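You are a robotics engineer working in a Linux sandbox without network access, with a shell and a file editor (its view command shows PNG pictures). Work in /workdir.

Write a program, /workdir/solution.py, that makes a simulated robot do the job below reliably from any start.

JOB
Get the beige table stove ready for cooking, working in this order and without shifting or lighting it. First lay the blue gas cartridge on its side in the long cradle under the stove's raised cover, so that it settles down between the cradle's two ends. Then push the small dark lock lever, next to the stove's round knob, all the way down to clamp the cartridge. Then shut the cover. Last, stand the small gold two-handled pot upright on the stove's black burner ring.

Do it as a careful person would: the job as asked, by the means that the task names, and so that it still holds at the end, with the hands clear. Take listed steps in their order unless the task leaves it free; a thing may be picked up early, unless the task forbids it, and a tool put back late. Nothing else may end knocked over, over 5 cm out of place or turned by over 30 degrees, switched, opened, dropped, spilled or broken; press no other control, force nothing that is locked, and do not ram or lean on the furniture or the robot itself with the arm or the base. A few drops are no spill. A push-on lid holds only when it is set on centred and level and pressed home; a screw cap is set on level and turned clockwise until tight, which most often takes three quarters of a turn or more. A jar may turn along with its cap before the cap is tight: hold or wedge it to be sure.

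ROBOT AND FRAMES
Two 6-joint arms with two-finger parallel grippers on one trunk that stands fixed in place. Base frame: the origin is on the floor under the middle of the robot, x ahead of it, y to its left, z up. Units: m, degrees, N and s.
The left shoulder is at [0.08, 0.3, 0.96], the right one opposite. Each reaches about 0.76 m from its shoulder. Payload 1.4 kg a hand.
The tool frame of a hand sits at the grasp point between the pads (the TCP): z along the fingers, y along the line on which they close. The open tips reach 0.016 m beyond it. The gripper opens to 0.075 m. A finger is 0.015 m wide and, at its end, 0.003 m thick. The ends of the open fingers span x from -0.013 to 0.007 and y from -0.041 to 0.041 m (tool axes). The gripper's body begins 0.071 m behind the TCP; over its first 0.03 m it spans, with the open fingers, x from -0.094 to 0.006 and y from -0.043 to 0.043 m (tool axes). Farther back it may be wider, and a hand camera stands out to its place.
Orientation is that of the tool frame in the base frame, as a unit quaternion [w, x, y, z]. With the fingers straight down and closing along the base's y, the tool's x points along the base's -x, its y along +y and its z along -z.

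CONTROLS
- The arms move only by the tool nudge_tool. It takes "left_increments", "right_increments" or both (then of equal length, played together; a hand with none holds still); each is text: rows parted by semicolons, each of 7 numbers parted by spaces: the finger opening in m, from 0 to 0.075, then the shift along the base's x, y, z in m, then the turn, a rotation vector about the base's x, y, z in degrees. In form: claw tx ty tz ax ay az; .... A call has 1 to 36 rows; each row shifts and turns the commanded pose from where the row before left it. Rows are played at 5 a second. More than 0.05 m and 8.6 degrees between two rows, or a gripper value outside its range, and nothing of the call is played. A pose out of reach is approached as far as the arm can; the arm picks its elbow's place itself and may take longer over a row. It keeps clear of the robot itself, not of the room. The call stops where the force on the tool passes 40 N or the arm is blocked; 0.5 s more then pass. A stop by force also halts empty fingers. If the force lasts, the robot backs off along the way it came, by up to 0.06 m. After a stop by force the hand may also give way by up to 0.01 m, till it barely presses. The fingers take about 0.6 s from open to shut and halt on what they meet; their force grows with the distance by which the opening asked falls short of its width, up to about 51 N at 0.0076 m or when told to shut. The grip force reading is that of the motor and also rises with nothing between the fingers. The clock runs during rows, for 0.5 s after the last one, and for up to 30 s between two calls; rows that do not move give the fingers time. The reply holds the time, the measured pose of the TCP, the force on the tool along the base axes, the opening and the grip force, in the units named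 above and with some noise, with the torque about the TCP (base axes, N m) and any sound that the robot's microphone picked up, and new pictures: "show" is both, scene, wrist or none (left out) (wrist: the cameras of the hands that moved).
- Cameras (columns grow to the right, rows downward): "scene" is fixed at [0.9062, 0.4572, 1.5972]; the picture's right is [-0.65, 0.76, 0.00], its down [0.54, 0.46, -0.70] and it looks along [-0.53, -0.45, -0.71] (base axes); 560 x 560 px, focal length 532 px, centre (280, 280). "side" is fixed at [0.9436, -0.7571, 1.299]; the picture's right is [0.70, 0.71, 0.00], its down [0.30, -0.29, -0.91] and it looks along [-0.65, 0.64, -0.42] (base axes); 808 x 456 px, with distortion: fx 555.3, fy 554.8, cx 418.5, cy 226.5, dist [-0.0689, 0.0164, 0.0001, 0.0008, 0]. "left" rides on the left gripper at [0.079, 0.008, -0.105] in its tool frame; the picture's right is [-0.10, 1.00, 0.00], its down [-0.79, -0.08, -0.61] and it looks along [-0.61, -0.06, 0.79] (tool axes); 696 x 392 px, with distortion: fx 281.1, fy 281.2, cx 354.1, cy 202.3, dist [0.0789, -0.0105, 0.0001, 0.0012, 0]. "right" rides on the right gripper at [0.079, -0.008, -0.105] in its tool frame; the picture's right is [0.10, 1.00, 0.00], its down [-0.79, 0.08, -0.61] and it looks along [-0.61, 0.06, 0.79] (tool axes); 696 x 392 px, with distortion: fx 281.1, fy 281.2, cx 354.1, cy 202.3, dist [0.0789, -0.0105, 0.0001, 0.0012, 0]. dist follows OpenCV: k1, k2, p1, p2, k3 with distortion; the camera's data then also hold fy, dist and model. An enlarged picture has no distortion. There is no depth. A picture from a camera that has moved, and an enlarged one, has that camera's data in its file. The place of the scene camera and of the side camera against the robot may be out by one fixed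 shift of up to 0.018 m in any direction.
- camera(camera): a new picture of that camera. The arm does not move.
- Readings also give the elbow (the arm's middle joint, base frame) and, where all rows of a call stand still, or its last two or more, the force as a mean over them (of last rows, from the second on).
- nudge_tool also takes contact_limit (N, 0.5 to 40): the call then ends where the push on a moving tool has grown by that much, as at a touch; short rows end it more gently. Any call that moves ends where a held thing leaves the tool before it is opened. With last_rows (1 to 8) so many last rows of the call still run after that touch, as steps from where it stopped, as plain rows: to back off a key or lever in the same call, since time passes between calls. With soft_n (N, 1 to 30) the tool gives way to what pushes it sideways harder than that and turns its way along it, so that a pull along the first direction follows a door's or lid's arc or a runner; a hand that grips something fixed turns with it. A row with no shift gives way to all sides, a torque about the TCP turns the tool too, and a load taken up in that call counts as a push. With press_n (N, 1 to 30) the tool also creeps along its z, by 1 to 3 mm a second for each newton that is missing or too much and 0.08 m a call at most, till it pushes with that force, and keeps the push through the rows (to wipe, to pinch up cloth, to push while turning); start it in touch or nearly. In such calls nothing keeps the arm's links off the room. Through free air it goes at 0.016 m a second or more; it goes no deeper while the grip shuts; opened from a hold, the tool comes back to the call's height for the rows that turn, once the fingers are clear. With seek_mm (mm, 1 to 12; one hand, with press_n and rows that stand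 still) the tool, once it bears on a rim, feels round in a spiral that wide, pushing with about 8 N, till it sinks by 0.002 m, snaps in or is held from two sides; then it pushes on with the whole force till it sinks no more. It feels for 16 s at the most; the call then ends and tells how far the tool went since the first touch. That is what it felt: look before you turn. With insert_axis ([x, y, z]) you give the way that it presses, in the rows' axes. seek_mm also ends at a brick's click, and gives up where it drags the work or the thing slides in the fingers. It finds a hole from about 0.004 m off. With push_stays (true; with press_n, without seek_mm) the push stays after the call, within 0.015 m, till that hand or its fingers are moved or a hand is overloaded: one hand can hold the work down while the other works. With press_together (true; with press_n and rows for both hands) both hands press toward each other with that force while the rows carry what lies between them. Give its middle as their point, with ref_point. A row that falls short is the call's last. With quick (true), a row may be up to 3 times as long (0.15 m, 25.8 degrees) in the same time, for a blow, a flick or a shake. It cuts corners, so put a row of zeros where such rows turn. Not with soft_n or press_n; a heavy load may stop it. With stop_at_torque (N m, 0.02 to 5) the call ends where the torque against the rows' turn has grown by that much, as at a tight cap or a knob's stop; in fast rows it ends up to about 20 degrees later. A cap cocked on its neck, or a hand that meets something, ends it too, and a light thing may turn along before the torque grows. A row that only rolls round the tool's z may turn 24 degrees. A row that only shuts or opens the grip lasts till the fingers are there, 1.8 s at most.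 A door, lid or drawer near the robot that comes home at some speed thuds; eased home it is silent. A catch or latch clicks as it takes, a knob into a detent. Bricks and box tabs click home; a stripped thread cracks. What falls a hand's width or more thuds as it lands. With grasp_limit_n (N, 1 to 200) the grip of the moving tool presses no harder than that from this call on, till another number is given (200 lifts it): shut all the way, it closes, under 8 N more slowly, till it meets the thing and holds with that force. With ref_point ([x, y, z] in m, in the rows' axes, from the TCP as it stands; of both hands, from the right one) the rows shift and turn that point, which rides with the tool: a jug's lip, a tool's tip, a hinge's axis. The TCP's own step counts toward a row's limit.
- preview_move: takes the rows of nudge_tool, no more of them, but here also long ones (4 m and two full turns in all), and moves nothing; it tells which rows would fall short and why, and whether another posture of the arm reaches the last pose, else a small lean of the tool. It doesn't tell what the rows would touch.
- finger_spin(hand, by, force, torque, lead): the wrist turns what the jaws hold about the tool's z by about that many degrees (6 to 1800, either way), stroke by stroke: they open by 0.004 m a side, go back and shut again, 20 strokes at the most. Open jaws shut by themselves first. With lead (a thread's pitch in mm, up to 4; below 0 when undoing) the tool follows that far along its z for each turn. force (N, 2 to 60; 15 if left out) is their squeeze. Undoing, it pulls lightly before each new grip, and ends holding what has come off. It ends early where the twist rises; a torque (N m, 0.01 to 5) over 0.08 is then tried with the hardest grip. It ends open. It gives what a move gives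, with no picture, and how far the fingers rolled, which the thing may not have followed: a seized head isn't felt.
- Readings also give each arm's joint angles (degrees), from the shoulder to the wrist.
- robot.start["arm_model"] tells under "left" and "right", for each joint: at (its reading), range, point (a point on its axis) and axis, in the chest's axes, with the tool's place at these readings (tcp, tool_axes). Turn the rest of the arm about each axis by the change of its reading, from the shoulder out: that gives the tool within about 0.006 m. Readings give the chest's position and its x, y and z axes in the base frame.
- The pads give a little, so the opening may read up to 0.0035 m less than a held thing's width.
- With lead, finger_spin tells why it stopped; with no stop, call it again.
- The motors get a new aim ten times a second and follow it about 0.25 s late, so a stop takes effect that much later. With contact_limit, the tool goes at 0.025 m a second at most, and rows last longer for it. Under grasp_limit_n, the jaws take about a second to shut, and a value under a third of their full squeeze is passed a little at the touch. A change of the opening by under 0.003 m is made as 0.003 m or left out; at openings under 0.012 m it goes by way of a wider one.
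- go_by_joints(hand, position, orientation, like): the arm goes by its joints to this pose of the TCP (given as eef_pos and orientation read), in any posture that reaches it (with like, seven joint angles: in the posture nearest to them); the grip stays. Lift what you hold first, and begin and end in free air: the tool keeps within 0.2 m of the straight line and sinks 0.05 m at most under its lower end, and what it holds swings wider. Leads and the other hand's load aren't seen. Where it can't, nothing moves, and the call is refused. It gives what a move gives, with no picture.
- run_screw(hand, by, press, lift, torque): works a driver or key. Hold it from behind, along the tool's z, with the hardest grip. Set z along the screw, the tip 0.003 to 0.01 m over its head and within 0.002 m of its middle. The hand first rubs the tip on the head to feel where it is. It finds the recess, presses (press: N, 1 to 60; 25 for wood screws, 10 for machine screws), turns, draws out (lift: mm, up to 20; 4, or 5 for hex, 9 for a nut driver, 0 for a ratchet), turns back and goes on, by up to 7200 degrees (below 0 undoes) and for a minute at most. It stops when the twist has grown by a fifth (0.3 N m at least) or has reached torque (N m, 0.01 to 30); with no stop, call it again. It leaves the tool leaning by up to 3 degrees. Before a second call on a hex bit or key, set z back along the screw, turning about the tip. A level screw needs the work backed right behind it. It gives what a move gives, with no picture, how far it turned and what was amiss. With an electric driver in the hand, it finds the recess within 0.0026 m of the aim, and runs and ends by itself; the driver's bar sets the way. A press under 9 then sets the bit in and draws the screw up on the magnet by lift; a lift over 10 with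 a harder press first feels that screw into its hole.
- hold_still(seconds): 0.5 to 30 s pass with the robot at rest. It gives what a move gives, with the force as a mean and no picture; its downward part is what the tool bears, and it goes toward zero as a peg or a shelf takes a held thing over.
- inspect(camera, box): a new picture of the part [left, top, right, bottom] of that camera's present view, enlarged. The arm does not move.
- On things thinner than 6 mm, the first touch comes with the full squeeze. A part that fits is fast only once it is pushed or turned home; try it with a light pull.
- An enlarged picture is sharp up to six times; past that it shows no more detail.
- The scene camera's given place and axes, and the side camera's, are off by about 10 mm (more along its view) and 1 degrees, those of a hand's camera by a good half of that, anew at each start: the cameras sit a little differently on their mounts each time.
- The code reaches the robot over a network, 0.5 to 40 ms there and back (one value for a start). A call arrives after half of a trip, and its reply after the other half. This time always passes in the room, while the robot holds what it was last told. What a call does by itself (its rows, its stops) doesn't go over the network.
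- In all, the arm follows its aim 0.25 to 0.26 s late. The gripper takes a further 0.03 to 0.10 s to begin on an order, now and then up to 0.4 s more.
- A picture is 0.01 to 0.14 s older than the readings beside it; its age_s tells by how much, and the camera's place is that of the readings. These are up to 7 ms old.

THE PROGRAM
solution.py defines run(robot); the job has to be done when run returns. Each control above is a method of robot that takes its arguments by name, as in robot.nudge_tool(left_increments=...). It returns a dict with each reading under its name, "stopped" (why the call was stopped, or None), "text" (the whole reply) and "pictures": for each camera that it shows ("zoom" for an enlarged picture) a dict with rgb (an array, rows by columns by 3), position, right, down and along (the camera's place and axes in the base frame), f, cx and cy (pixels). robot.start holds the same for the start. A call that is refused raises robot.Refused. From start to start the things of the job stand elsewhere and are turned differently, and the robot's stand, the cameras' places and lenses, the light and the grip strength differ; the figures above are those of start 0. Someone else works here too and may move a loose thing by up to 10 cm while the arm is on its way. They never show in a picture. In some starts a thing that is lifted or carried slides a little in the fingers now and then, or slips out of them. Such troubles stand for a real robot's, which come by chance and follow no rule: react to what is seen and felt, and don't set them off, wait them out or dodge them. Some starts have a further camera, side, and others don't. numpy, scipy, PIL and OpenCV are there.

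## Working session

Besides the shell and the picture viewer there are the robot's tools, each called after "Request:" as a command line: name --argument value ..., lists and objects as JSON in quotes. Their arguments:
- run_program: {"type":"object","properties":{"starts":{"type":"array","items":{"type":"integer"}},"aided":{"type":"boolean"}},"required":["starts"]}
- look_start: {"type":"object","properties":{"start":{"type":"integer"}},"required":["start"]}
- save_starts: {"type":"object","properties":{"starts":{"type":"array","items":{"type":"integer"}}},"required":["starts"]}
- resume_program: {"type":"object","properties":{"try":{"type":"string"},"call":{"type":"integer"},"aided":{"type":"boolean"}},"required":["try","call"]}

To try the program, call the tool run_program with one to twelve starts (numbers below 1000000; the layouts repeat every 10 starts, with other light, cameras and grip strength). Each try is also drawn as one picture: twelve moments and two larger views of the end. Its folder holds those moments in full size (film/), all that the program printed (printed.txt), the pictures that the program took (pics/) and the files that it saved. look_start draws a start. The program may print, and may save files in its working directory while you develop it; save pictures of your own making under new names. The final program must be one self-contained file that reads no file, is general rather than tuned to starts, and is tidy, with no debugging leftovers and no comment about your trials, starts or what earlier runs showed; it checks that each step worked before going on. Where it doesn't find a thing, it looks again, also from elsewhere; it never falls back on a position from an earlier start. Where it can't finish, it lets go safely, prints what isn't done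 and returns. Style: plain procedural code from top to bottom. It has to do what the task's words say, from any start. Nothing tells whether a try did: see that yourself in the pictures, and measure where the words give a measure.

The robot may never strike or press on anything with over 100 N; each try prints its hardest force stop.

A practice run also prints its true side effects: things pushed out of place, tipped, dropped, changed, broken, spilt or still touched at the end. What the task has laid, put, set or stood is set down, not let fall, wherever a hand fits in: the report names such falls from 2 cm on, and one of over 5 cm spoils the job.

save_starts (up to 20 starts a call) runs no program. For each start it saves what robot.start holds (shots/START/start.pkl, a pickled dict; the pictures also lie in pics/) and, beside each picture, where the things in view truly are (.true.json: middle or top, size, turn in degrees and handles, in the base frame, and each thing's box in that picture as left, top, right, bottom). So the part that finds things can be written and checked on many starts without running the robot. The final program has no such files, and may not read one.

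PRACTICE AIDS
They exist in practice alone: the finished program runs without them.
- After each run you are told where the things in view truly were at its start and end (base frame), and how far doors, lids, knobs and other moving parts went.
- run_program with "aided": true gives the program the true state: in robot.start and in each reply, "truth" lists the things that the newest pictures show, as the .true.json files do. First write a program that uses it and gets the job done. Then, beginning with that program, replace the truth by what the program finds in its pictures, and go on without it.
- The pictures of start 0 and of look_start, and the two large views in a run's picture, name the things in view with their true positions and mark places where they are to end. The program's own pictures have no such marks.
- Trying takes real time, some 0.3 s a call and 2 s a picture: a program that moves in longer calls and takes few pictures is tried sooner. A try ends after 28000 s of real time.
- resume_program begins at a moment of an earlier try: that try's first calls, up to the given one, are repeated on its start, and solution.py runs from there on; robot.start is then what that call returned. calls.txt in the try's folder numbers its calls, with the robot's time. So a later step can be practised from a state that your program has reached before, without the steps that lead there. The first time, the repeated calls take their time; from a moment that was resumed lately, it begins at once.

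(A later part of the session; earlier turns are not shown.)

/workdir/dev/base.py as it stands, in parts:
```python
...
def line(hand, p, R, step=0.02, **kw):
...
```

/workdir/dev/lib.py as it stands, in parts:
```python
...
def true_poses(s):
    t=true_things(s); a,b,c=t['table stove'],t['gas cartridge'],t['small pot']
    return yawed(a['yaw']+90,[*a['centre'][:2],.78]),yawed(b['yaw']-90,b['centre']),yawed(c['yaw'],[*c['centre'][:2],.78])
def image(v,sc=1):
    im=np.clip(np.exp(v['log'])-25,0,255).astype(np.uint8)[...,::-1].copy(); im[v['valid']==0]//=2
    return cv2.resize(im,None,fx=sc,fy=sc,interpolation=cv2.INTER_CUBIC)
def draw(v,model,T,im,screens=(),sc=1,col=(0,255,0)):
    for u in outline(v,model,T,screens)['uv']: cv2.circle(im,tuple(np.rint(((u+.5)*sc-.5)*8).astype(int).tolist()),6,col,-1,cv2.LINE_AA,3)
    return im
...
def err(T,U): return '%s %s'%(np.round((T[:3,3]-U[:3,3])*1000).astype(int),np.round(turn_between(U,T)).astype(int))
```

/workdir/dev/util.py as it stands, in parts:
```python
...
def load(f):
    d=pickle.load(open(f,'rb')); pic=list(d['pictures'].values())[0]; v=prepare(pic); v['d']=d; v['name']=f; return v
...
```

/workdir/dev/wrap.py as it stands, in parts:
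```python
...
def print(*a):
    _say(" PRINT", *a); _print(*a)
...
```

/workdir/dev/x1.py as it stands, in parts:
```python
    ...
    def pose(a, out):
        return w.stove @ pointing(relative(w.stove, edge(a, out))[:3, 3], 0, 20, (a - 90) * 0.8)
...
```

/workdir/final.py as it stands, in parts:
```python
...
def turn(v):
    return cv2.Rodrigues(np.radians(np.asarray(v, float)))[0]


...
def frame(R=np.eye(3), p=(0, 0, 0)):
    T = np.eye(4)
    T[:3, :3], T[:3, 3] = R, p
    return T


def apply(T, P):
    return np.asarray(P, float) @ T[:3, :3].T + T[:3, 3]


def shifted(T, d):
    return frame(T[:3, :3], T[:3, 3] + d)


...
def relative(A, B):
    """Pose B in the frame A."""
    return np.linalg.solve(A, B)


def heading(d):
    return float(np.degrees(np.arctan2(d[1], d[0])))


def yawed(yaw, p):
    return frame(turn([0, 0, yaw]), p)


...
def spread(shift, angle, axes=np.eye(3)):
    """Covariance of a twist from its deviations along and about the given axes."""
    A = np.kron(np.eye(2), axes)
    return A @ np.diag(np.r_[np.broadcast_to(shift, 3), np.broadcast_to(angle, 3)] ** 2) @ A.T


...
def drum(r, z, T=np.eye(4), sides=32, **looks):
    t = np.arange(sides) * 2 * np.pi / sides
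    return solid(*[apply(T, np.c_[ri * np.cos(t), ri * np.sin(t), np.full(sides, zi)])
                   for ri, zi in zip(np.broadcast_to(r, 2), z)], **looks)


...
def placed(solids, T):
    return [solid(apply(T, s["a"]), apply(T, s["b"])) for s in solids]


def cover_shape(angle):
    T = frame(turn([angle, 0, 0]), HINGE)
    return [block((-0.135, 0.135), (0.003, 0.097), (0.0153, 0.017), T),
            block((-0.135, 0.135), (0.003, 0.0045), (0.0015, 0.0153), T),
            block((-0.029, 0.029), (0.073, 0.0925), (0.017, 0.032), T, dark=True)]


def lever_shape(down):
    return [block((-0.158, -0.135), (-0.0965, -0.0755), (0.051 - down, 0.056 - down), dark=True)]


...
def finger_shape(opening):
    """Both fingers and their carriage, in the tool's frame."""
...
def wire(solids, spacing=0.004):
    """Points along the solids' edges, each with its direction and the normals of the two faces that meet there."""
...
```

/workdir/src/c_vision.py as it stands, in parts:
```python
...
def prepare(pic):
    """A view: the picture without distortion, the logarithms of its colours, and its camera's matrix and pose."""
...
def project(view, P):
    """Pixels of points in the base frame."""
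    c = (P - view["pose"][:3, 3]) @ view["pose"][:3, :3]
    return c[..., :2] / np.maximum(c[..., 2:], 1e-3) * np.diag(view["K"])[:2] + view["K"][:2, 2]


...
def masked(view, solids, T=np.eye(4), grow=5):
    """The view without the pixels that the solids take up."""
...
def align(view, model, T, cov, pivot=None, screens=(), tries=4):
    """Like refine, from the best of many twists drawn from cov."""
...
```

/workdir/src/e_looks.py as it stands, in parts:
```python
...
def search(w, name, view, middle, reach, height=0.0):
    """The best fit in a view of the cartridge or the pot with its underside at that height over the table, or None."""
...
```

Request:
resume_program --try "011_start21" --call 44 --aided true

```text
start 21: the program ran to its end; ended at 79 s after 4 calls; force stops 0; side effects: cartridge is still touched; picture: runs/012_start21/film.png
truly, at the start (base frame, m): gas cartridge middle [0.452, -0.247, 0.813], turned -101.0 degrees; cartridge bay top [0.433, -0.065, 0.796], turned -90.0 degrees; cartridge lock lever middle [0.275, -0.034, 0.834], slid to 0.0 (shut 0.0, open 0.028); cartridge cover middle [0.422, -0.153, 0.891], turned to 115.0 degrees (shut 0.0, open 115.0); small pot middle [0.396, 0.389, 0.818], turned -15.0 degrees; table stove ring top [0.422, 0.1, 0.895], turned -90.0 degrees; table stove middle [0.422, 0.052, 0.837], turned -90.0 degrees; table stove gas inlet middle [0.326, -0.065, 0.829], slid to -0.0 (shut 0.0, open 0.009); lettuce leaf middle [0.64, -0.33, 0.79], turned -10.0 degrees; table stove knob middle [0.278, -0.08, 0.822], turned to 0.0 degrees (shut 0.0, open 150.0); basket middle [0.64, -0.385, 0.8], turned -90.0 degrees; cartridge clamp plate middle [0.544, -0.065, 0.825], slid to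 0.0 (shut 0.0, open 0.028); steel rice bowl middle [0.595, 0.485, 0.808], turned -90.0 degrees; lettuce leaf middle [0.641, -0.435, 0.787], turned -10.0 degrees; chilli pouch middle [0.63, -0.14, 0.79], turned 0.0 degrees; kelp pouch middle [0.63, -0.14, 0.783], turned 0.0 degrees
truly, at the end (base frame, m): gas cartridge middle [0.446, -0.064, 0.897], turned -90.0 degrees; cartridge lock lever middle [0.275, -0.034, 0.834], slid to 0.0 (shut 0.0, open 0.028); cartridge cover middle [0.422, -0.153, 0.891], turned to 115.0 degrees (shut 0.0, open 115.0); small pot middle [0.396, 0.389, 0.818], turned -15.0 degrees; table stove ring top [0.422, 0.1, 0.895], turned -90.0 degrees; cartridge clamp plate middle [0.544, -0.065, 0.825], slid to 0.0 (shut 0.0, open 0.028); table stove gas inlet middle [0.326, -0.065, 0.829], slid to -0.0 (shut 0.0, open 0.009); table stove middle [0.422, 0.052, 0.837], turned -90.0 degrees; table stove knob middle [0.278, -0.08, 0.822], turned to 0.0 degrees (shut 0.0, open 150.0); chilli pouch middle [0.63, -0.14, 0.79], turned 0.0 degrees; kelp pouch middle [0.63, -0.14, 0.783], turned 0.0 degrees; lettuce leaf middle [0.64, -0.33, 0.79], turned -10.0 degrees; long spoon middle [0.745, -0.148, 0.783], turned -90.0 degrees; basket middle [0.64, -0.385, 0.8], turned -90.0 degrees; steel rice bowl middle [0.595, 0.485, 0.808], turned -90.0 degrees; lettuce leaf middle [0.641, -0.435, 0.787], turned -10.0 degrees
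truly, parts that move: cartridge lock lever slides from 0 (shut) to 28 (open) mm: 0 at the start, 0 to 0 on the way, 0 at the end; cartridge cover turns from 0 (shut) to 115 (open) degrees: 115 at the start, 115 to 115 on the way, 115 at the end; table stove gas inlet slides from 0 (shut) to 9 (open) mm: -0 at the start, -0 to -0 on the way, -0 at the end; table stove knob turns from 0 (shut) to 150 (open) degrees: 0 at the start, 0 to 0 on the way, 0 at the end; cartridge clamp plate slides from 0 (shut) to 28 (open) mm: 0 at the start, 0 to 0 on the way, 0 at the end; floor fan vanes turns from 0 (shut) to 180 (open) degrees: 0 at the start, 0 to 0 on the way, 0 at the end
[0.4441, -0.0636, 0.9003] [0.183, -0.019, 0.983, -0.006]
right {'name': 'gas cartridge', 'centre': [0.446, -0.064, 0.897], 'size': [0.066, 0.186, 0.066], 'yaw': -90.0, 'tilt': 19, 'foot_top_z': [0.853, 0.941]}
side {'name': 'gas cartridge', 'centre': [0.446, -0.064, 0.897], 'size': [0.066, 0.186, 0.066], 'yaw': -90.0, 'tilt': 19, 'foot_top_z': [0.853, 0.941]}
scene {'name': 'gas cartridge', 'centre': [0.446, -0.064, 0.897], 'size': [0.066, 0.186, 0.066], 'yaw': -90.0, 'tilt': 19, 'foot_top_z': [0.853, 0.941]}
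```

```bash
cd /workdir && ls runs/012_start21/pics; cat runs/012_start21/pics/*right.json | head -c 900; echo; grep "= stove\|calibrate" runs/011_start21/log.txt | cut -c1-140; sed -n '/take(travel)/,/= take True/p' runs/011_start21/log.txt | grep "#\|set_grip" | sed -e 's/twist //; s/score /s/; s/seen /n/; s/\.0\b//g; s/, /,/g; s/  */ /g' | cut -c1-150
```

```text
055_right.json
055_right.png
056_right.json
056_right.png
057_side.json
057_side.png
058_scene.json
058_scene.png
059_zoom.json
059_zoom.png
{"position": [0.3328, -0.073, 0.9703], "right": [-0.1247, 0.9907, -0.0553], "down": [0.5109, 0.1119, 0.8523], "along": [0.8505, 0.078, -0.5201], "f": 281.1, "cx": 354.1, "cy": 202.3, "fy": 281.2, "dist": [0.0789, -0.0105, 0.0001, 0.0012, 0], "model": "radial", "age_s": 0.117}{"position": [0.3328, -0.073, 0.9703], "right": [-0.1247, 0.9907, -0.0553], "down": [0.5109, 0.1119, 0.8523], "along": [0.8505, 0.078, -0.52], "f": 281.1, "cx": 354.1, "cy": 202.3, "fy": 281.2, "dist": [0.0789, -0.0105, 0.0001, 0.0012, 0], "model": "radial", "age_s": 0.11}
 = stove [0.4275 0.052  0.7641] 0.5
  t17.2 l calibrate(set_grip) n3 d[0.0, 0.0, 0.0] -> [-131.0, 310.0, 203.5] h-165.6 p-0.7 F[3.3, 0.3, 1.0] w0.0402 g0
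    #1 calibrate score 0.60 seen 109 odd 0.7 twist [0.7, -1.4, -3.9] [-0.0, 0.0, -0.0] -> 
  t20.0 l calibrate(set_grip) n3 d[0.0, 0.0, 0.0] -> [-131.5, 309.8, 203.6] h-165.4 p-0.6 F[0.1, -0.4, 0.1] w0.0749 g0
    #2 calibrate score 0.76 seen 111 odd 0.6 twist [0.4, -1.6, -2.8] [0.0, 0.0, -0.0] -> 
 = calibrate True
  t25.9 r calibrate(set_grip) n3 d[0.0, 0.0, 0.0] -> [-139.7, -411.8, 203.6] h164.5 p0.1 F[2.0, 0.8, 0.9] w0.0402 g0
    #3 calibrate score 0.72 seen 109 odd 1.2 twist [-2.5, 1.9, -4.6] [-0.1, 0.1, 0.1] -> 
  t28.6 r calibrate(set_grip) n3 d[0.0, 0.0, 0.0] -> [-139.8, -411.9, 203.6] h164.5 p0.1 F[2.0, 0.0, 0.5] w0.0749 g0
    #4 calibrate score 0.65 seen 109 odd 1.2 twist [-2.8, 1.8, -4.7] [-0.1, 0.1, 0.1] -> 
 = calibrate True
 #9 look s0.59 n164 odd 0.6 [-1.6,-3,1.8] [-0.1,-0.2,0.1] -> 
 #10 follow s0.76 n132 odd 0.8 [-2.6,0.4,1.6] [-0.2,-0.8,-0.3] -> [22.9,-299.2,34.6] h168.3 p-0.8
 #11 look s0.58 n141 odd 0.9 [-0.7,1.2,-0.1] [-0.1,-0,0.3] -> 
 #12 follow s0.70 n148 odd 0.5 [0,0.7,-0.4] [-0.1,-0.7,0] -> [23,-298.5,34.2] h168.3 p-0.8
 #13 look s0.59 n105 odd 0.4 [-0.3,-0.2,0.6] [-0.1,-0.1,0.1] -> 
 #14 follow s0.66 n122 odd 0.3 [-1.3,0.2,-0.5] [-0,-0,0.1] -> [21.6,-298.3,33.8] h168.4 p-0
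 t62 r take(set_grip) n3 d[0,0,0] -> [26.8,-299.7,33.4] h161.2 p-18.5 F[2,-0.4,-0.4] w0.0655 g58
```

```bash
cd /workdir && cat > dev/t11.py <<'E'
exec(open('/workdir/dev/lib.py').read())
for d in sorted(glob.glob('runs/01[01]_start*')):
    s=int(d.split('start')[-1]); S,can,pot=true_poses(s); U=relative(S,can); out=[]
    for l in open(d+'/log.txt'):
        m=re.search(r'#\d+ (follow|search) score.*\[([-\d.]+), ([-\d.]+), ([-\d.]+)\] h([-\d.]+)',l)
        if m:
            p=np.array([float(m.group(i)) for i in (2,3,4)]); e=p-U[:3,3]*1000
            out.append('%s(%d,%d,%d|al %d)'%(m.group(1)[0],*e,e@U[:3,0]))
        if 'take True' in l: break
    print(d[5:],'h%d'%heading(U[:3,0]),*out)
E
python3 dev/t11.py
```

```text
010_start0 h-4 s(7,-2,-2|al 7) s(-3,0,6|al -3) f(2,-2,2|al 2) f(0,-3,3|al 1) f(0,-3,1|al 0)
010_start3 h-138 s(-1,-9,7|al 7) s(-11,-7,7|al 13) f(-4,-7,1|al 7) f(-4,-7,0|al 8) f(-3,-5,0|al 6)
010_start4 h-41 s(7,-4,2|al 8) s(-3,-6,9|al 2) f(4,-4,1|al 6) f(6,-3,1|al 6) f(7,-2,0|al 7)
010_start6 h167 s(0,0,10|al 0) s(-13,-2,6|al 12) f(-1,0,0|al 1) f(-1,0,0|al 1) f(-2,0,0|al 2)
011_start21 h169 s(-8,0,-1|al 8) s(-11,-2,7|al 10) f(-7,0,1|al 6) f(-7,0,1|al 6) f(-8,0,0|al 8)
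011_start22 h35 s(9,4,7|al 10) s(-2,1,8|al 0) f(3,1,2|al 3) f(1,2,1|al 3) f(0,0,1|al 0)
011_start25 h140 s(1,0,9|al 0) s(-10,1,3|al 9) f(-7,3,2|al 8) f(-9,3,3|al 8) f(-10,3,1|al 10)
011_start27 h35 s(-2,-5,-5|al -5) s(-5,0,9|al -5) f(0,0,1|al 0) f(0,0,0|al 0) f(-1,0,0|al -1)
011_start28 h96 s(3,2,2|al 2) s(-6,5,4|al 5) f(-1,6,0|al 6) f(-2,4,0|al 4) f(-1,-1,0|al 0)
011_start29 h134 s(6,0,11|al -4) s(-9,0,8|al 7) f(-1,4,2|al 4) f(0,5,1|al 3) f(0,6,0|al 4)
```

```bash
cd /workdir && ls runs/011_start25/d0[01]*_{follow,search}.jpg runs/011_start21/d0[01]*_{follow,search}.jpg 2>/dev/null | tr '\n' ' '; python3 - <<'E'
import cv2,numpy as np,glob
ims=[]
for r in ('011_start21','011_start25','011_start27'):
    f=sorted(glob.glob('/workdir/runs/%s/d*_follow.jpg'%r))
    for g in (f[0],f[2]):
        im=cv2.imread(g)[0:300,200:500]; ims.append(cv2.resize(im,None,fx=1.4,fy=1.4,interpolation=cv2.INTER_CUBIC))
M=np.vstack([np.hstack(ims[0::2]),np.hstack(ims[1::2])]); cv2.imwrite('/workdir/v.png',M)
E
```

```text
runs/011_start21/d006_search.jpg runs/011_start21/d008_search.jpg runs/011_start21/d010_follow.jpg runs/011_start21/d012_follow.jpg runs/011_start21/d014_follow.jpg runs/011_start25/d006_search.jpg runs/011_start25/d008_search.jpg runs/011_start25/d010_follow.jpg runs/011_start25/d012_follow.jpg runs/011_start25/d014_follow.jpg 
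```

View /workdir/v.png

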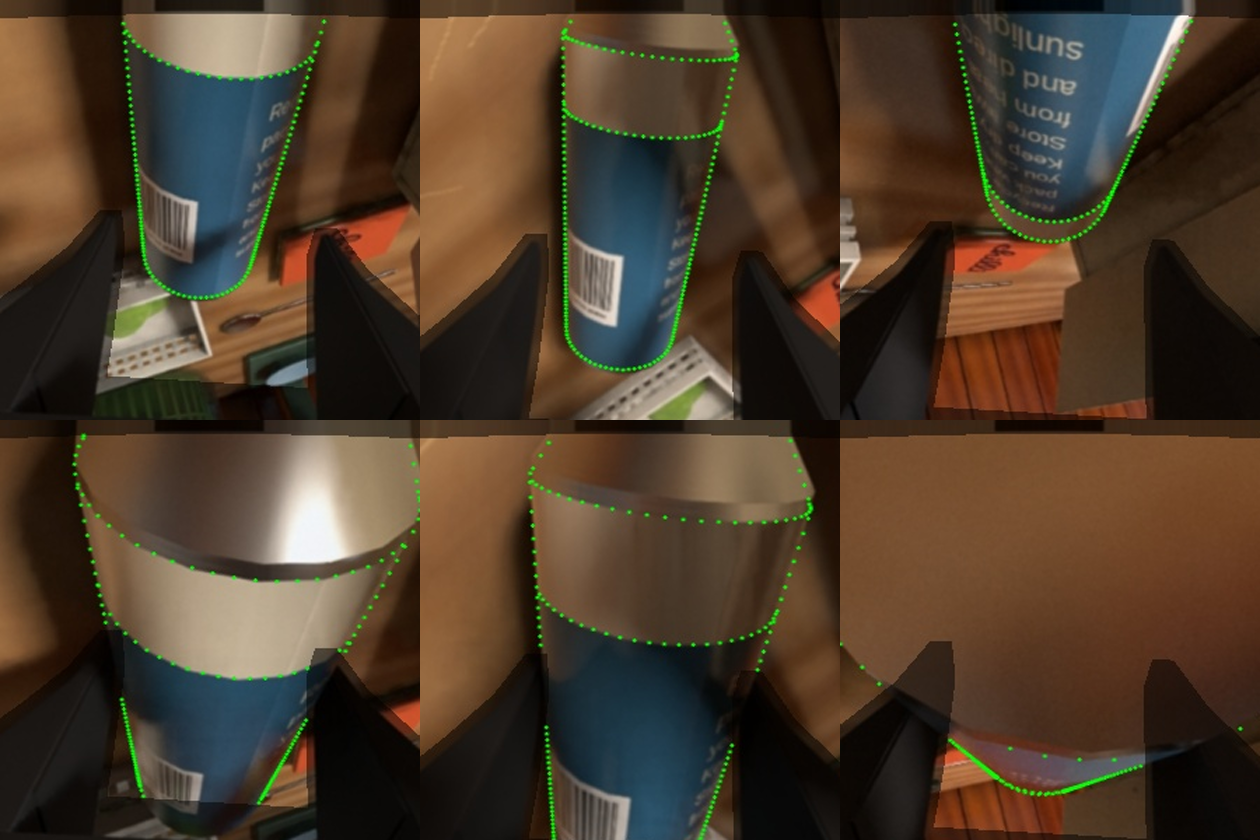

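```bash
cd /workdir && cat >> dev/lib.py <<'E'
def load_pic(f):
    j=json.load(open(f[:-4]+'.json')); j['rgb']=cv2.imread(f)[...,::-1]; return prepare(j)
E
cat > dev/t12.py <<'E'
exec(open('/workdir/dev/lib.py').read())
v=load_pic('runs/012_start21/pics/055_right.png'); S=true_poses(21)[0]
T=frame(Rotation.from_quat([-0.019,0.983,-0.006,0.183]).as_matrix(),[0.4441,-0.0636,0.9003])
can=yawed(180,[0.447,-0.064,0.897])
v=masked(v,finger_shape(0.0655),T)
bare=masked(v,CAN,shifted(can,[-.008,0,0]),14)
M=wire(BODY+cover_shape(115)+lever_shape(0))
for dx in (-0.01,0,0.01):
    f=align(bare,M,shifted(S,[dx,0,0]),spread(0.01,2),T[:3,3],tries=6)
    u={**v,'pose':S@relative(f.pose,v['pose'])}
    c=align(u,wire(CAN,.003),can,spread((.01,.004,.004),(2,2,2)))
    print('%.2f'%f.score,np.round(np.sqrt(np.diag(f.cov))*[1000,1000,1000,1,1,1],1),err(u['pose'],v['pose']),'can %.2f'%c.score,err(c.pose,can))
im=image(u,1.8); draw(u,M,S,im,sc=1.8); draw(u,wire(CAN,.003),can,im,sc=1.8,col=(0,0,255)); cv2.imwrite('v.png',im)
E
rm -f v.png; python3 dev/t12.py
```

```text
0.57 [1.2 0.6 0.3 0.2 0.4 0.4] [-1  0  2] [ 1  0 -2] can 0.58 [-11   0   0] [0 0 1]
0.56 [1.2 0.6 0.3 0.2 0.4 0.4] [-1  0  3] [ 1  0 -2] can 0.64 [-10  -1   1] [ 0 -1  0]
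0.52 [1.3 0.5 0.4 0.2 0.4 0.4] [-1  0  3] [ 1  0 -2] can 0.64 [-11  -1   2] [ 0 -1  0]
```

View /workdir/v.png

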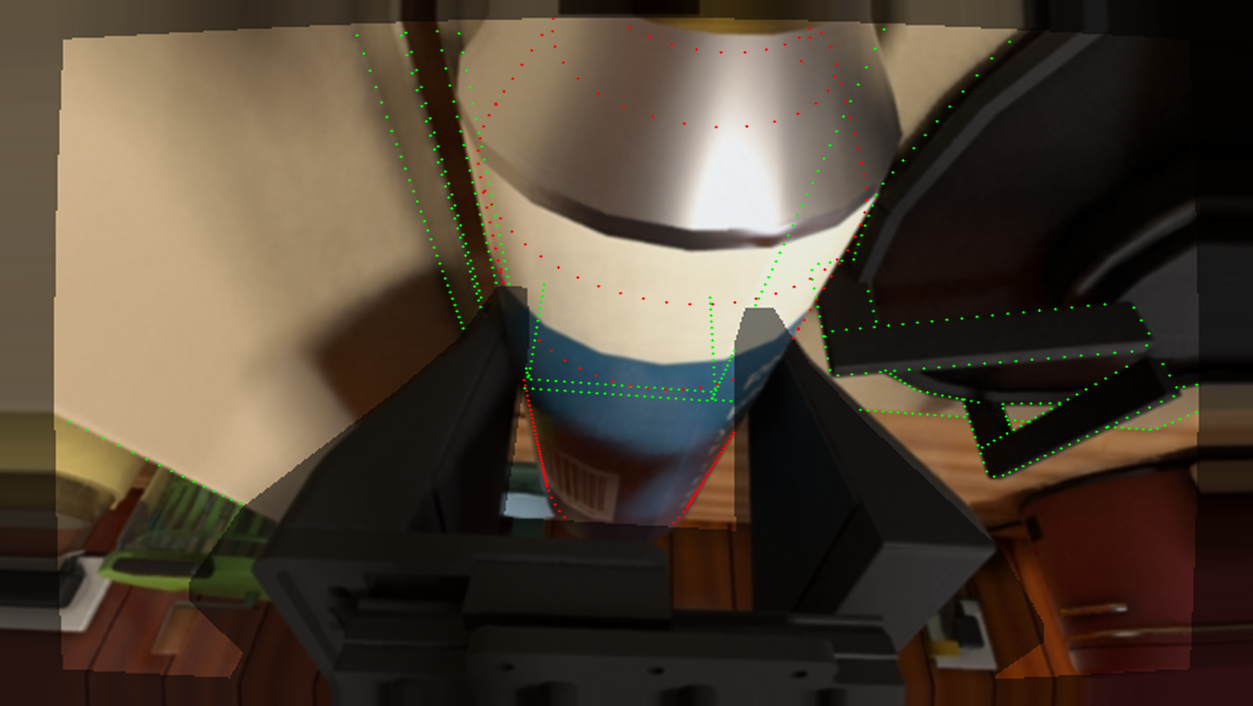

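```bash
cd /workdir && cat > dev/t13.py <<'E'
exec(open('/workdir/dev/lib.py').read())
ims=[]
M=wire(BODY+cover_shape(115)+lever_shape(.028))
for r in ('011_start22','011_start25','011_start28','011_start29'):
    S=true_poses(int(r[9:]))[0]
    for f in sorted(glob.glob('runs/%s/pics/*right.json'%r)):
        j=json.load(open(f)); p=apply(np.linalg.inv(S),j['position'])
        if np.linalg.norm(p-[-.2,-.125,.28])<.025: break
    v=load_pic(f[:-5]+'.png')
    fit=align(v,M,S,spread(0.012,2),v['pose'][:3,3],tries=6); v['pose']=S@relative(fit.pose,v['pose'])
    y={'22':-.119,'25':-.118,'28':-.119,'29':-.113}[r[9:]]
    can=S@yawed(180,(-.002,y,.049))
    c=align(v,wire(CAN,.003),can,spread((.01,.004,.002),(1,1,1)))
    print(f,p.round(3),'%.2f'%fit.score,'can %.2f'%c.score,err(c.pose,can))
    # rectified top line of the cartridge
    rows=[]
    for rad in (0.033,0.0):
        x=np.arange(-.125,.135,.00025); t=np.arange(-.045,.045,.00025)
        X,Y=np.meshgrid(x,t); Z=np.sqrt(np.maximum(rad**2-Y**2,0))
        uv=project(v,apply(S,np.dstack([X-.002,Y+y,Z+.049]).reshape(-1,3))).reshape(*X.shape,2)
        im=cv2.remap(image(v),uv.astype(np.float32),None,cv2.INTER_CUBIC)
        for k in range(-120,131,10):
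            u=int((k/1000+.125)/.00025); cv2.line(im,(u,170),(u,190),(0,0,255),1); cv2.putText(im,str(-k),(u-12,165),0,.35,(0,0,255))
        rows.append(im[100:260])
    ims.append(np.vstack(rows))
cv2.imwrite('v.png',np.vstack(ims[:3]))
E
rm -f v.png; python3 dev/t13.py
```

```text
runs/011_start22/pics/162_right.json [-0.202 -0.12   0.28 ] 0.63 can 0.74 [-9 -1  3] [ 0 -1  0]
runs/011_start25/pics/122_right.json [-0.195 -0.126  0.282] 0.61 can 0.65 [-9 -1  3] [ 0 -1  0]
runs/011_start28/pics/124_right.json [-0.196 -0.13   0.285] 0.64 can 0.70 [-9  0  3] [ 0 -1  0]
runs/011_start29/pics/083_right.json [-0.194 -0.13   0.281] 0.58 can 0.64 [-10  -1   3] [ 0 -1  0]
```

View /workdir/v.png

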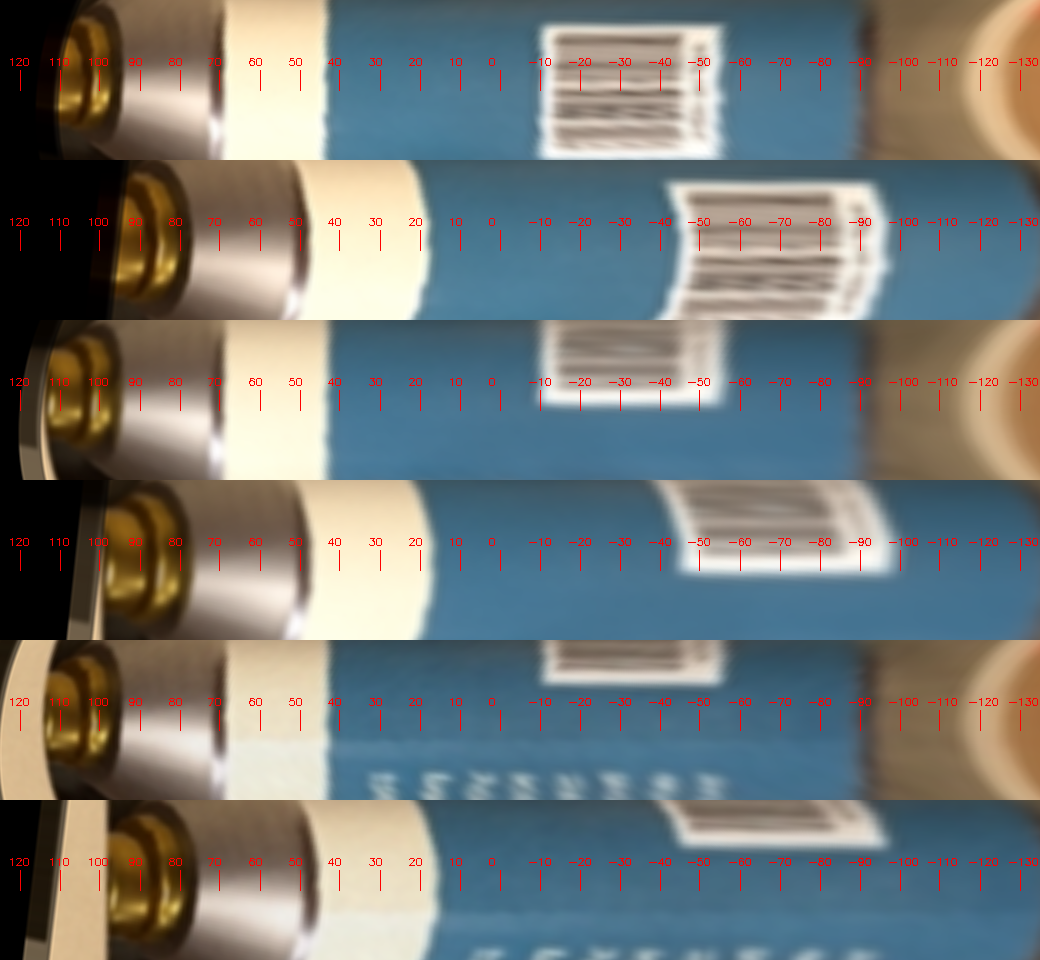

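```bash
cd /workdir && cat > dev/t14.py <<'E'
exec(open('/workdir/dev/lib.py').read())
M=wire(BODY+cover_shape(115)+lever_shape(0))
MOUNT=frame(np.c_[[0.10,1,0],[-0.79,0.08,-0.61],[-0.61,0.06,0.79]],[0.079,-0.008,-0.105]); u,_,vt=np.linalg.svd(MOUNT[:3,:3]); MOUNT[:3,:3]=u@vt
views=[]
for d in sorted(glob.glob('runs/01[01]_start*')):
    s=int(d.split('start')[-1]); S,can,pot=true_poses(s)
    fs=sorted(glob.glob(d+'/pics/*right.png'))[3:6]
    for f in fs:
        v=load_pic(f); T=v['pose']@np.linalg.inv(MOUNT); v=masked(v,finger_shape(.075),T,12)
        fit=align(v,M,S,spread(0.012,2),T[:3,3],placed(CAN,can),tries=6)
        if fit.score<.45 or fit.seen<120: continue
        v['pose']=S@relative(fit.pose,v['pose']); v['kept']={}; v['log']=v['log'].astype(np.float16); views.append((f[5:],v,S,can,fit.seen))
pickle.dump(views,open('dev/canviews.pkl','wb'))
E
python3 dev/t14.py; cat > dev/t15.py <<'E'
exec(open('/workdir/dev/lib.py').read())
views=pickle.load(open('dev/canviews.pkl','rb'))
def shape(a,b,c,d,e,r=.02):
    T=frame(turn([0,90,0]))
    return [drum(CAN_RADIUS,(a,b),T),drum(CAN_RADIUS,(b,c),T,drawn="bs"),drum((CAN_RADIUS,r),(c,d),T,drawn="bs"),drum(0.015,(d,e),T,16,drawn="bs")]
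for par in eval(sys.argv[1]):
    W=wire(shape(*np.array(par)/1000),.003); R=[]
    for f,v,S,can,n in views:
        v={**v,'log':v['log'].astype(np.float32),'kept':{}}
        c=align(v,W,can,spread((.006,.004,.004),(.1,1.5,2),can[:3,:3]),None,placed(BODY+cover_shape(115),S))
        e=(c.pose[:3,3]-can[:3,3])*1000; R.append([e@can[:3,0],e[0],e[1],e[2],c.score*100,can[0,0]>0])
    R=np.array(R); print(par,'mean',R.mean(0).round(1)[:5],'sd',R.std(0).round(1)[:4],'along: away %.1f toward %.1f'%(R[R[:,5]>0,0].mean(),R[R[:,5]==0,0].mean()),len(R))
print(R[:,0].round())
E
python3 dev/t15.py "[(-92,36,61,79,85),(-93,43,69,87,93),(-93,41,67,85,93),(-91,43,69,87,93),(-89,43,69,87,93),(-93,43,71,87,93)]"
```

```text
(-92, 36, 61, 79, 85) mean [ 4.6 -3.5 -0.1  2.7 68.3] sd [3.3 3.6 3.2 1.5] along: away 1.2 toward 6.6 22
(-93, 43, 69, 87, 93) mean [-0.5 -1.2 -1.2  1.4 68.5] sd [2.  1.7 0.8 1.2] along: away -2.2 toward 0.4 22
(-93, 41, 67, 85, 93) mean [ 0.7 -1.8 -0.9  1.8 68.5] sd [2.2 1.4 1.2 1.4] along: away -1.6 toward 2.1 22
(-91, 43, 69, 87, 93) mean [-1.1 -1.5 -1.3  1.8 69.4] sd [2.2 1.9 0.9 1.3] along: away -3.5 toward 0.2 22
(-89, 43, 69, 87, 93) mean [-1.6 -1.7 -1.5  2.1 69.6] sd [2.4 2.3 0.9 1.3] along: away -4.2 toward -0.1 22
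(-93, 43, 71, 87, 93) mean [-0.6 -1.1 -1.1  1.3 68.6] sd [1.9 1.7 0.8 1.2] along: away -2.3 toward 0.3 22
[-2. -3.  1.  2.  1.  0.  0.  2.  1. -1. -1. -1. -4.  0.  0. -2. -2. -6.
 -1. -1. -1.  1.]
```

```bash
cd /workdir && for s in 22 25 27 29; do grep "lead_cover(straight" runs/011_start$s/log.txt | sed -e 's/, /,/g; s/lead_cover(straight)//' | cut -c1-130 | sed -n 2,5p; done; sed -n '/STOP/,+9p' runs/011_start22/log.txt | sed -e 's/twist //; s/score /s/; s/seen /n/; s/\.0\b//g; s/, /,/g; s/  */ /g' | cut -c1-140;  grep "search\|follow score" runs/011_start22/log.txt | sed -e 's/twist.*->//; s/score /s/; s/seen /n/; s/\.0\b//g; s/, /,/g; s/  */ /g' | cut -c1-140 | tail -22
```

```text
  t242.0 r  n10 d[1.8,49.7,-18.9] -> [-75.9,-112.6,155.5] h-163.2 p-24.9 F[-2.3,-4.0,-1.2] w0.0338 g0
  t243.8 r  n6 d[0.0,20.0,-34.4] -> [-77.3,-94.0,120.9] h-163.3 p-25.0 F[-2.2,-2.4,1.1] w0.0338 g0
  t245.3 r  n5 d[1.4,6.6,-19.4] -> [-74.1,-85.4,104.1] h-162.8 p-25.0 F[-0.7,-1.4,1.1] w0.0336 g0 | heard: thud
  t247.4 r  n8 d[-1.8,23.1,3.2] -> [-77.9,-68.3,107.1] h-162.5 p-24.2 F[-3.3,-9.2,0.1] w0.0336 g0
  t176.3 r  n10 d[0.9,47.6,-19.3] -> [-76.0,-113.4,155.5] h-163.3 p-24.6 F[0.6,-1.5,-0.4] w0.0346 g1
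  t178.0 r  n6 d[0.2,20.5,-34.1] -> [-76.3,-92.1,122.8] h-162.8 p-24.8 F[-0.7,-1.2,0.4] w0.0346 g0
  t179.5 r  n5 d[0.3,4.6,-21.3] -> [-74.8,-85.9,102.6] h-163.3 p-25.5 F[-1.0,-1.4,1.1] w0.0346 g0 | heard: thud
  t181.6 r  n8 d[-1.2,23.3,5.0] -> [-77.6,-72.2,106.6] h-162.7 p-23.9 F[-4.4,-8.0,0.1] w0.0342 g0
  t181.8 r  n10 d[0.7,48.8,-20.7] -> [-75.8,-113.4,155.5] h-163.2 p-25.0 F[-2.4,-3.6,-0.6] w0.0347 g0
  t183.5 r  n6 d[-0.2,20.6,-34.5] -> [-76.8,-92.4,122.5] h-162.9 p-24.5 F[-2.0,-4.0,0.1] w0.0347 g0
  t185.1 r  n5 d[0.9,5.0,-21.0] -> [-72.9,-84.8,104.0] h-163.3 p-25.8 F[0.3,-0.3,3.0] w0.0347 g0 | heard: thud
  t187.2 r  n8 d[-3.2,22.4,3.3] -> [-78.2,-70.6,106.0] h-162.5 p-24.0 F[-2.3,-5.2,1.0] w0.0343 g0
  t134.9 r  n10 d[1.0,47.8,-18.1] -> [-75.7,-113.3,154.5] h-163.2 p-25.0 F[-2.8,-4.0,-1.0] w0.0340 g0
  t136.5 r  n5 d[-0.5,19.9,-33.1] -> [-76.1,-93.0,122.7] h-163.0 p-24.8 F[-0.7,-2.1,0.3] w0.0343 g0
  t138.0 r  n5 d[-0.0,5.3,-21.2] -> [-74.0,-86.8,104.3] h-163.3 p-25.6 F[2.3,2.2,1.9] w0.0340 g0 | heard: thud
  t140.3 r  n9 d[-1.9,24.1,3.3] -> [-77.7,-72.7,107.2] h-161.9 p-23.5 F[-3.9,-9.8,0.0] w0.0340 g0
 t112 r lay_in_cradle(travel) n14 d[15.1,71.2,19.4] -> [4.2,-335.9,86.2] h-179.3 p-18.4 F[-0.2,0.8,-2.3] w0.0000 g38 STOP stopped in row 14 
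 PRINT Trouble: the right hand was stopped on its way.
 t112.9 l park(travel) n1 d[1.3,-1.1,0.2] -> [-201.9,317,260.3] h-169.3 p-20 F[-0.8,-0.5,-2] w0.0750 g0
 PRINT Also,the cartridge slipped out of the fingers.
 t114.6 r back_off(straight) n6 d[-0,1.4,40] -> [1.3,-334.6,118.9] h-179.2 p-17.5 F[0.2,0.3,-2] w0.0000 g38
 t115.8 r back_off(straight) n3 d[2.8,1.3,42] -> [7.2,-333.6,162.6] h-179.1 p-18.6 F[7.7,-0.9,1.8] w0.0000 g38
 t118 r park(travel) n8 d[-203.1,-21.1,97.6] -> [-192.6,-355,267.6] h170.8 p-21 F[1.5,0.9,1.5] w0.0000 g38
 t118.8 r inspect_table(travel) n1 d[6.5,18.2,2.4] -> [-190.1,-338,267.5] h175.4 p-21.1 F[-0.5,-1.2,-2.3] w0.0745 g0
 #29 look s0.65 n914 odd 0.7 [0.3,1.1,-4.2] [0.8,0.1,-0.7] -> 
 #30 search s0.72 merit 1.19 sure 1 n247 [-11.2,-294.4,42.2] h179.5 p-0.3
 t344.7 l set_down(travel) n15 d[63.4,-243.5,140.2] -> [-35.1,269.9,219.9] h-134.4 p-28.2 F[0,1.1,-0.2] w0.0000 g39 STOP stopped in row 10 (
 PRINT Trouble: the left hand was stopped on its way.
 PRINT Also,the pot slipped out of the fingers.
 t346.4 l back_off(straight) n6 d[-0.8,1,40] -> [-36.1,270.9,260.1] h-134 p-28.3 F[-3.8,0.6,-3.7] w0.0000 g38
 t347.5 l back_off(straight) n3 d[-0.8,0.8,34.8] -> [-37.8,270.9,294.5] h-134 p-28.3 F[-5.5,0.8,-4.2] w0.0000 g39
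 t349.7 l park(travel) n7 d[-162.3,47.6,-33.9] -> [-200,317.6,260.3] h-169.9 p-19.5 F[0.7,-2.3,0.7] w0.0000 g39
 t350.5 r park(travel) n1 d[1.5,-0.2,0.5] -> [-196.1,-356.3,259.4] h170.6 p-20 F[-3.2,1.3,-4.7] w0.0750 g0
 t353.2 l inspect_stove(travel) n9 d[122.9,-229.3,9.6] -> [-74.1,89.1,269.8] h150.8 p-22.3 F[-2.1,1.7,-2] w0.0745 g0
 #86 look s0.57 n892 odd 0.7 [2.4,4.8,0.3] [-1,0.2,0.1] -> 
 #87 search s0.45 merit 0.49 sure 0 n323 [146.7,-119.1,33.4] h38.1 p-24
 #36 follow s0.63 n120 odd 0.4 [-9.3,-292.5,33.5] h179.5 p-0.1
 #63 search s0.60 merit 0.75 sure 1 n399 [-22.9,321.1,-2.5] h64.4 p0.6
 #65 search s0.60 merit 0.78 sure 1 n528 [-9.6,319.5,-11.6] h64.6 p1.1
 #67 follow s0.63 n276 odd 1.9 [-24.8,323.1,-3.5] h64.1 p-0.5
 #69 follow s0.58 n282 odd 0.7 [-23.5,324.8,-4] h65 p-0
 #71 search s0.60 merit 0.78 sure 1 n526 [-10.5,319.9,-11.4] h64.4 p0.8
 #73 follow s0.63 n274 odd 1.9 [-25.4,323.1,-2.9] h64.2 p-0.6
 #75 follow s0.59 n270 odd 0.5 [-24.4,323.5,-3.3] h64.7 p-0.1
 #77 search s0.61 merit 0.79 sure 1 n527 [-11.1,320.1,-10.7] h64.4 p0.8
 #79 follow s0.62 n276 odd 1.9 [-26.2,323.5,-2.5] h64.1 p-0.6
 #81 follow s0.60 n289 odd 0.9 [-24.7,325.6,-3.2] h65.1 p-0.2
 #83 follow s0.52 n240 odd 1.5 [-22.4,328.4,-2.8] h62.7 p0.3
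 #87 search s0.45 merit 0.49 sure 0 n323 [146.7,-119.1,33.4] h38.1 p-24
 #88 search s0.37 merit 0.41 sure 0 n523 [170.2,-93.4,103.6] h25.6 p-8.4
 #89 search s0.37 merit 0.41 sure 0 n466 [100,-53.5,133] h31.3 p-8
 #91 search s0.45 merit 0.52 sure 0 n424 [273,-342.2,72.6] h23.6 p-1.4
 #92 search s0.42 merit 0.50 sure 0 n503 [166.1,-264.8,87.1] h86.7 p2.2
 #93 search s0.49 merit 0.56 sure 1 n300 [318,-267.5,113.8] h75.7 p-2.2
 #95 search s0.60 merit 0.80 sure 1 n520 [-26.5,330.2,-8.9] h115.4 p-0.2
 #97 follow s0.62 n254 odd 0.7 [-33.8,329.1,-2.4] h115 p0.2
 #99 follow s0.55 n239 odd 0.5 [-33.1,327.8,-3.2] h115.3 p-0.1
 #101 follow s0.51 n231 odd 1.3 [-32.6,327.6,-1.1] h117.6 p-0.4
```

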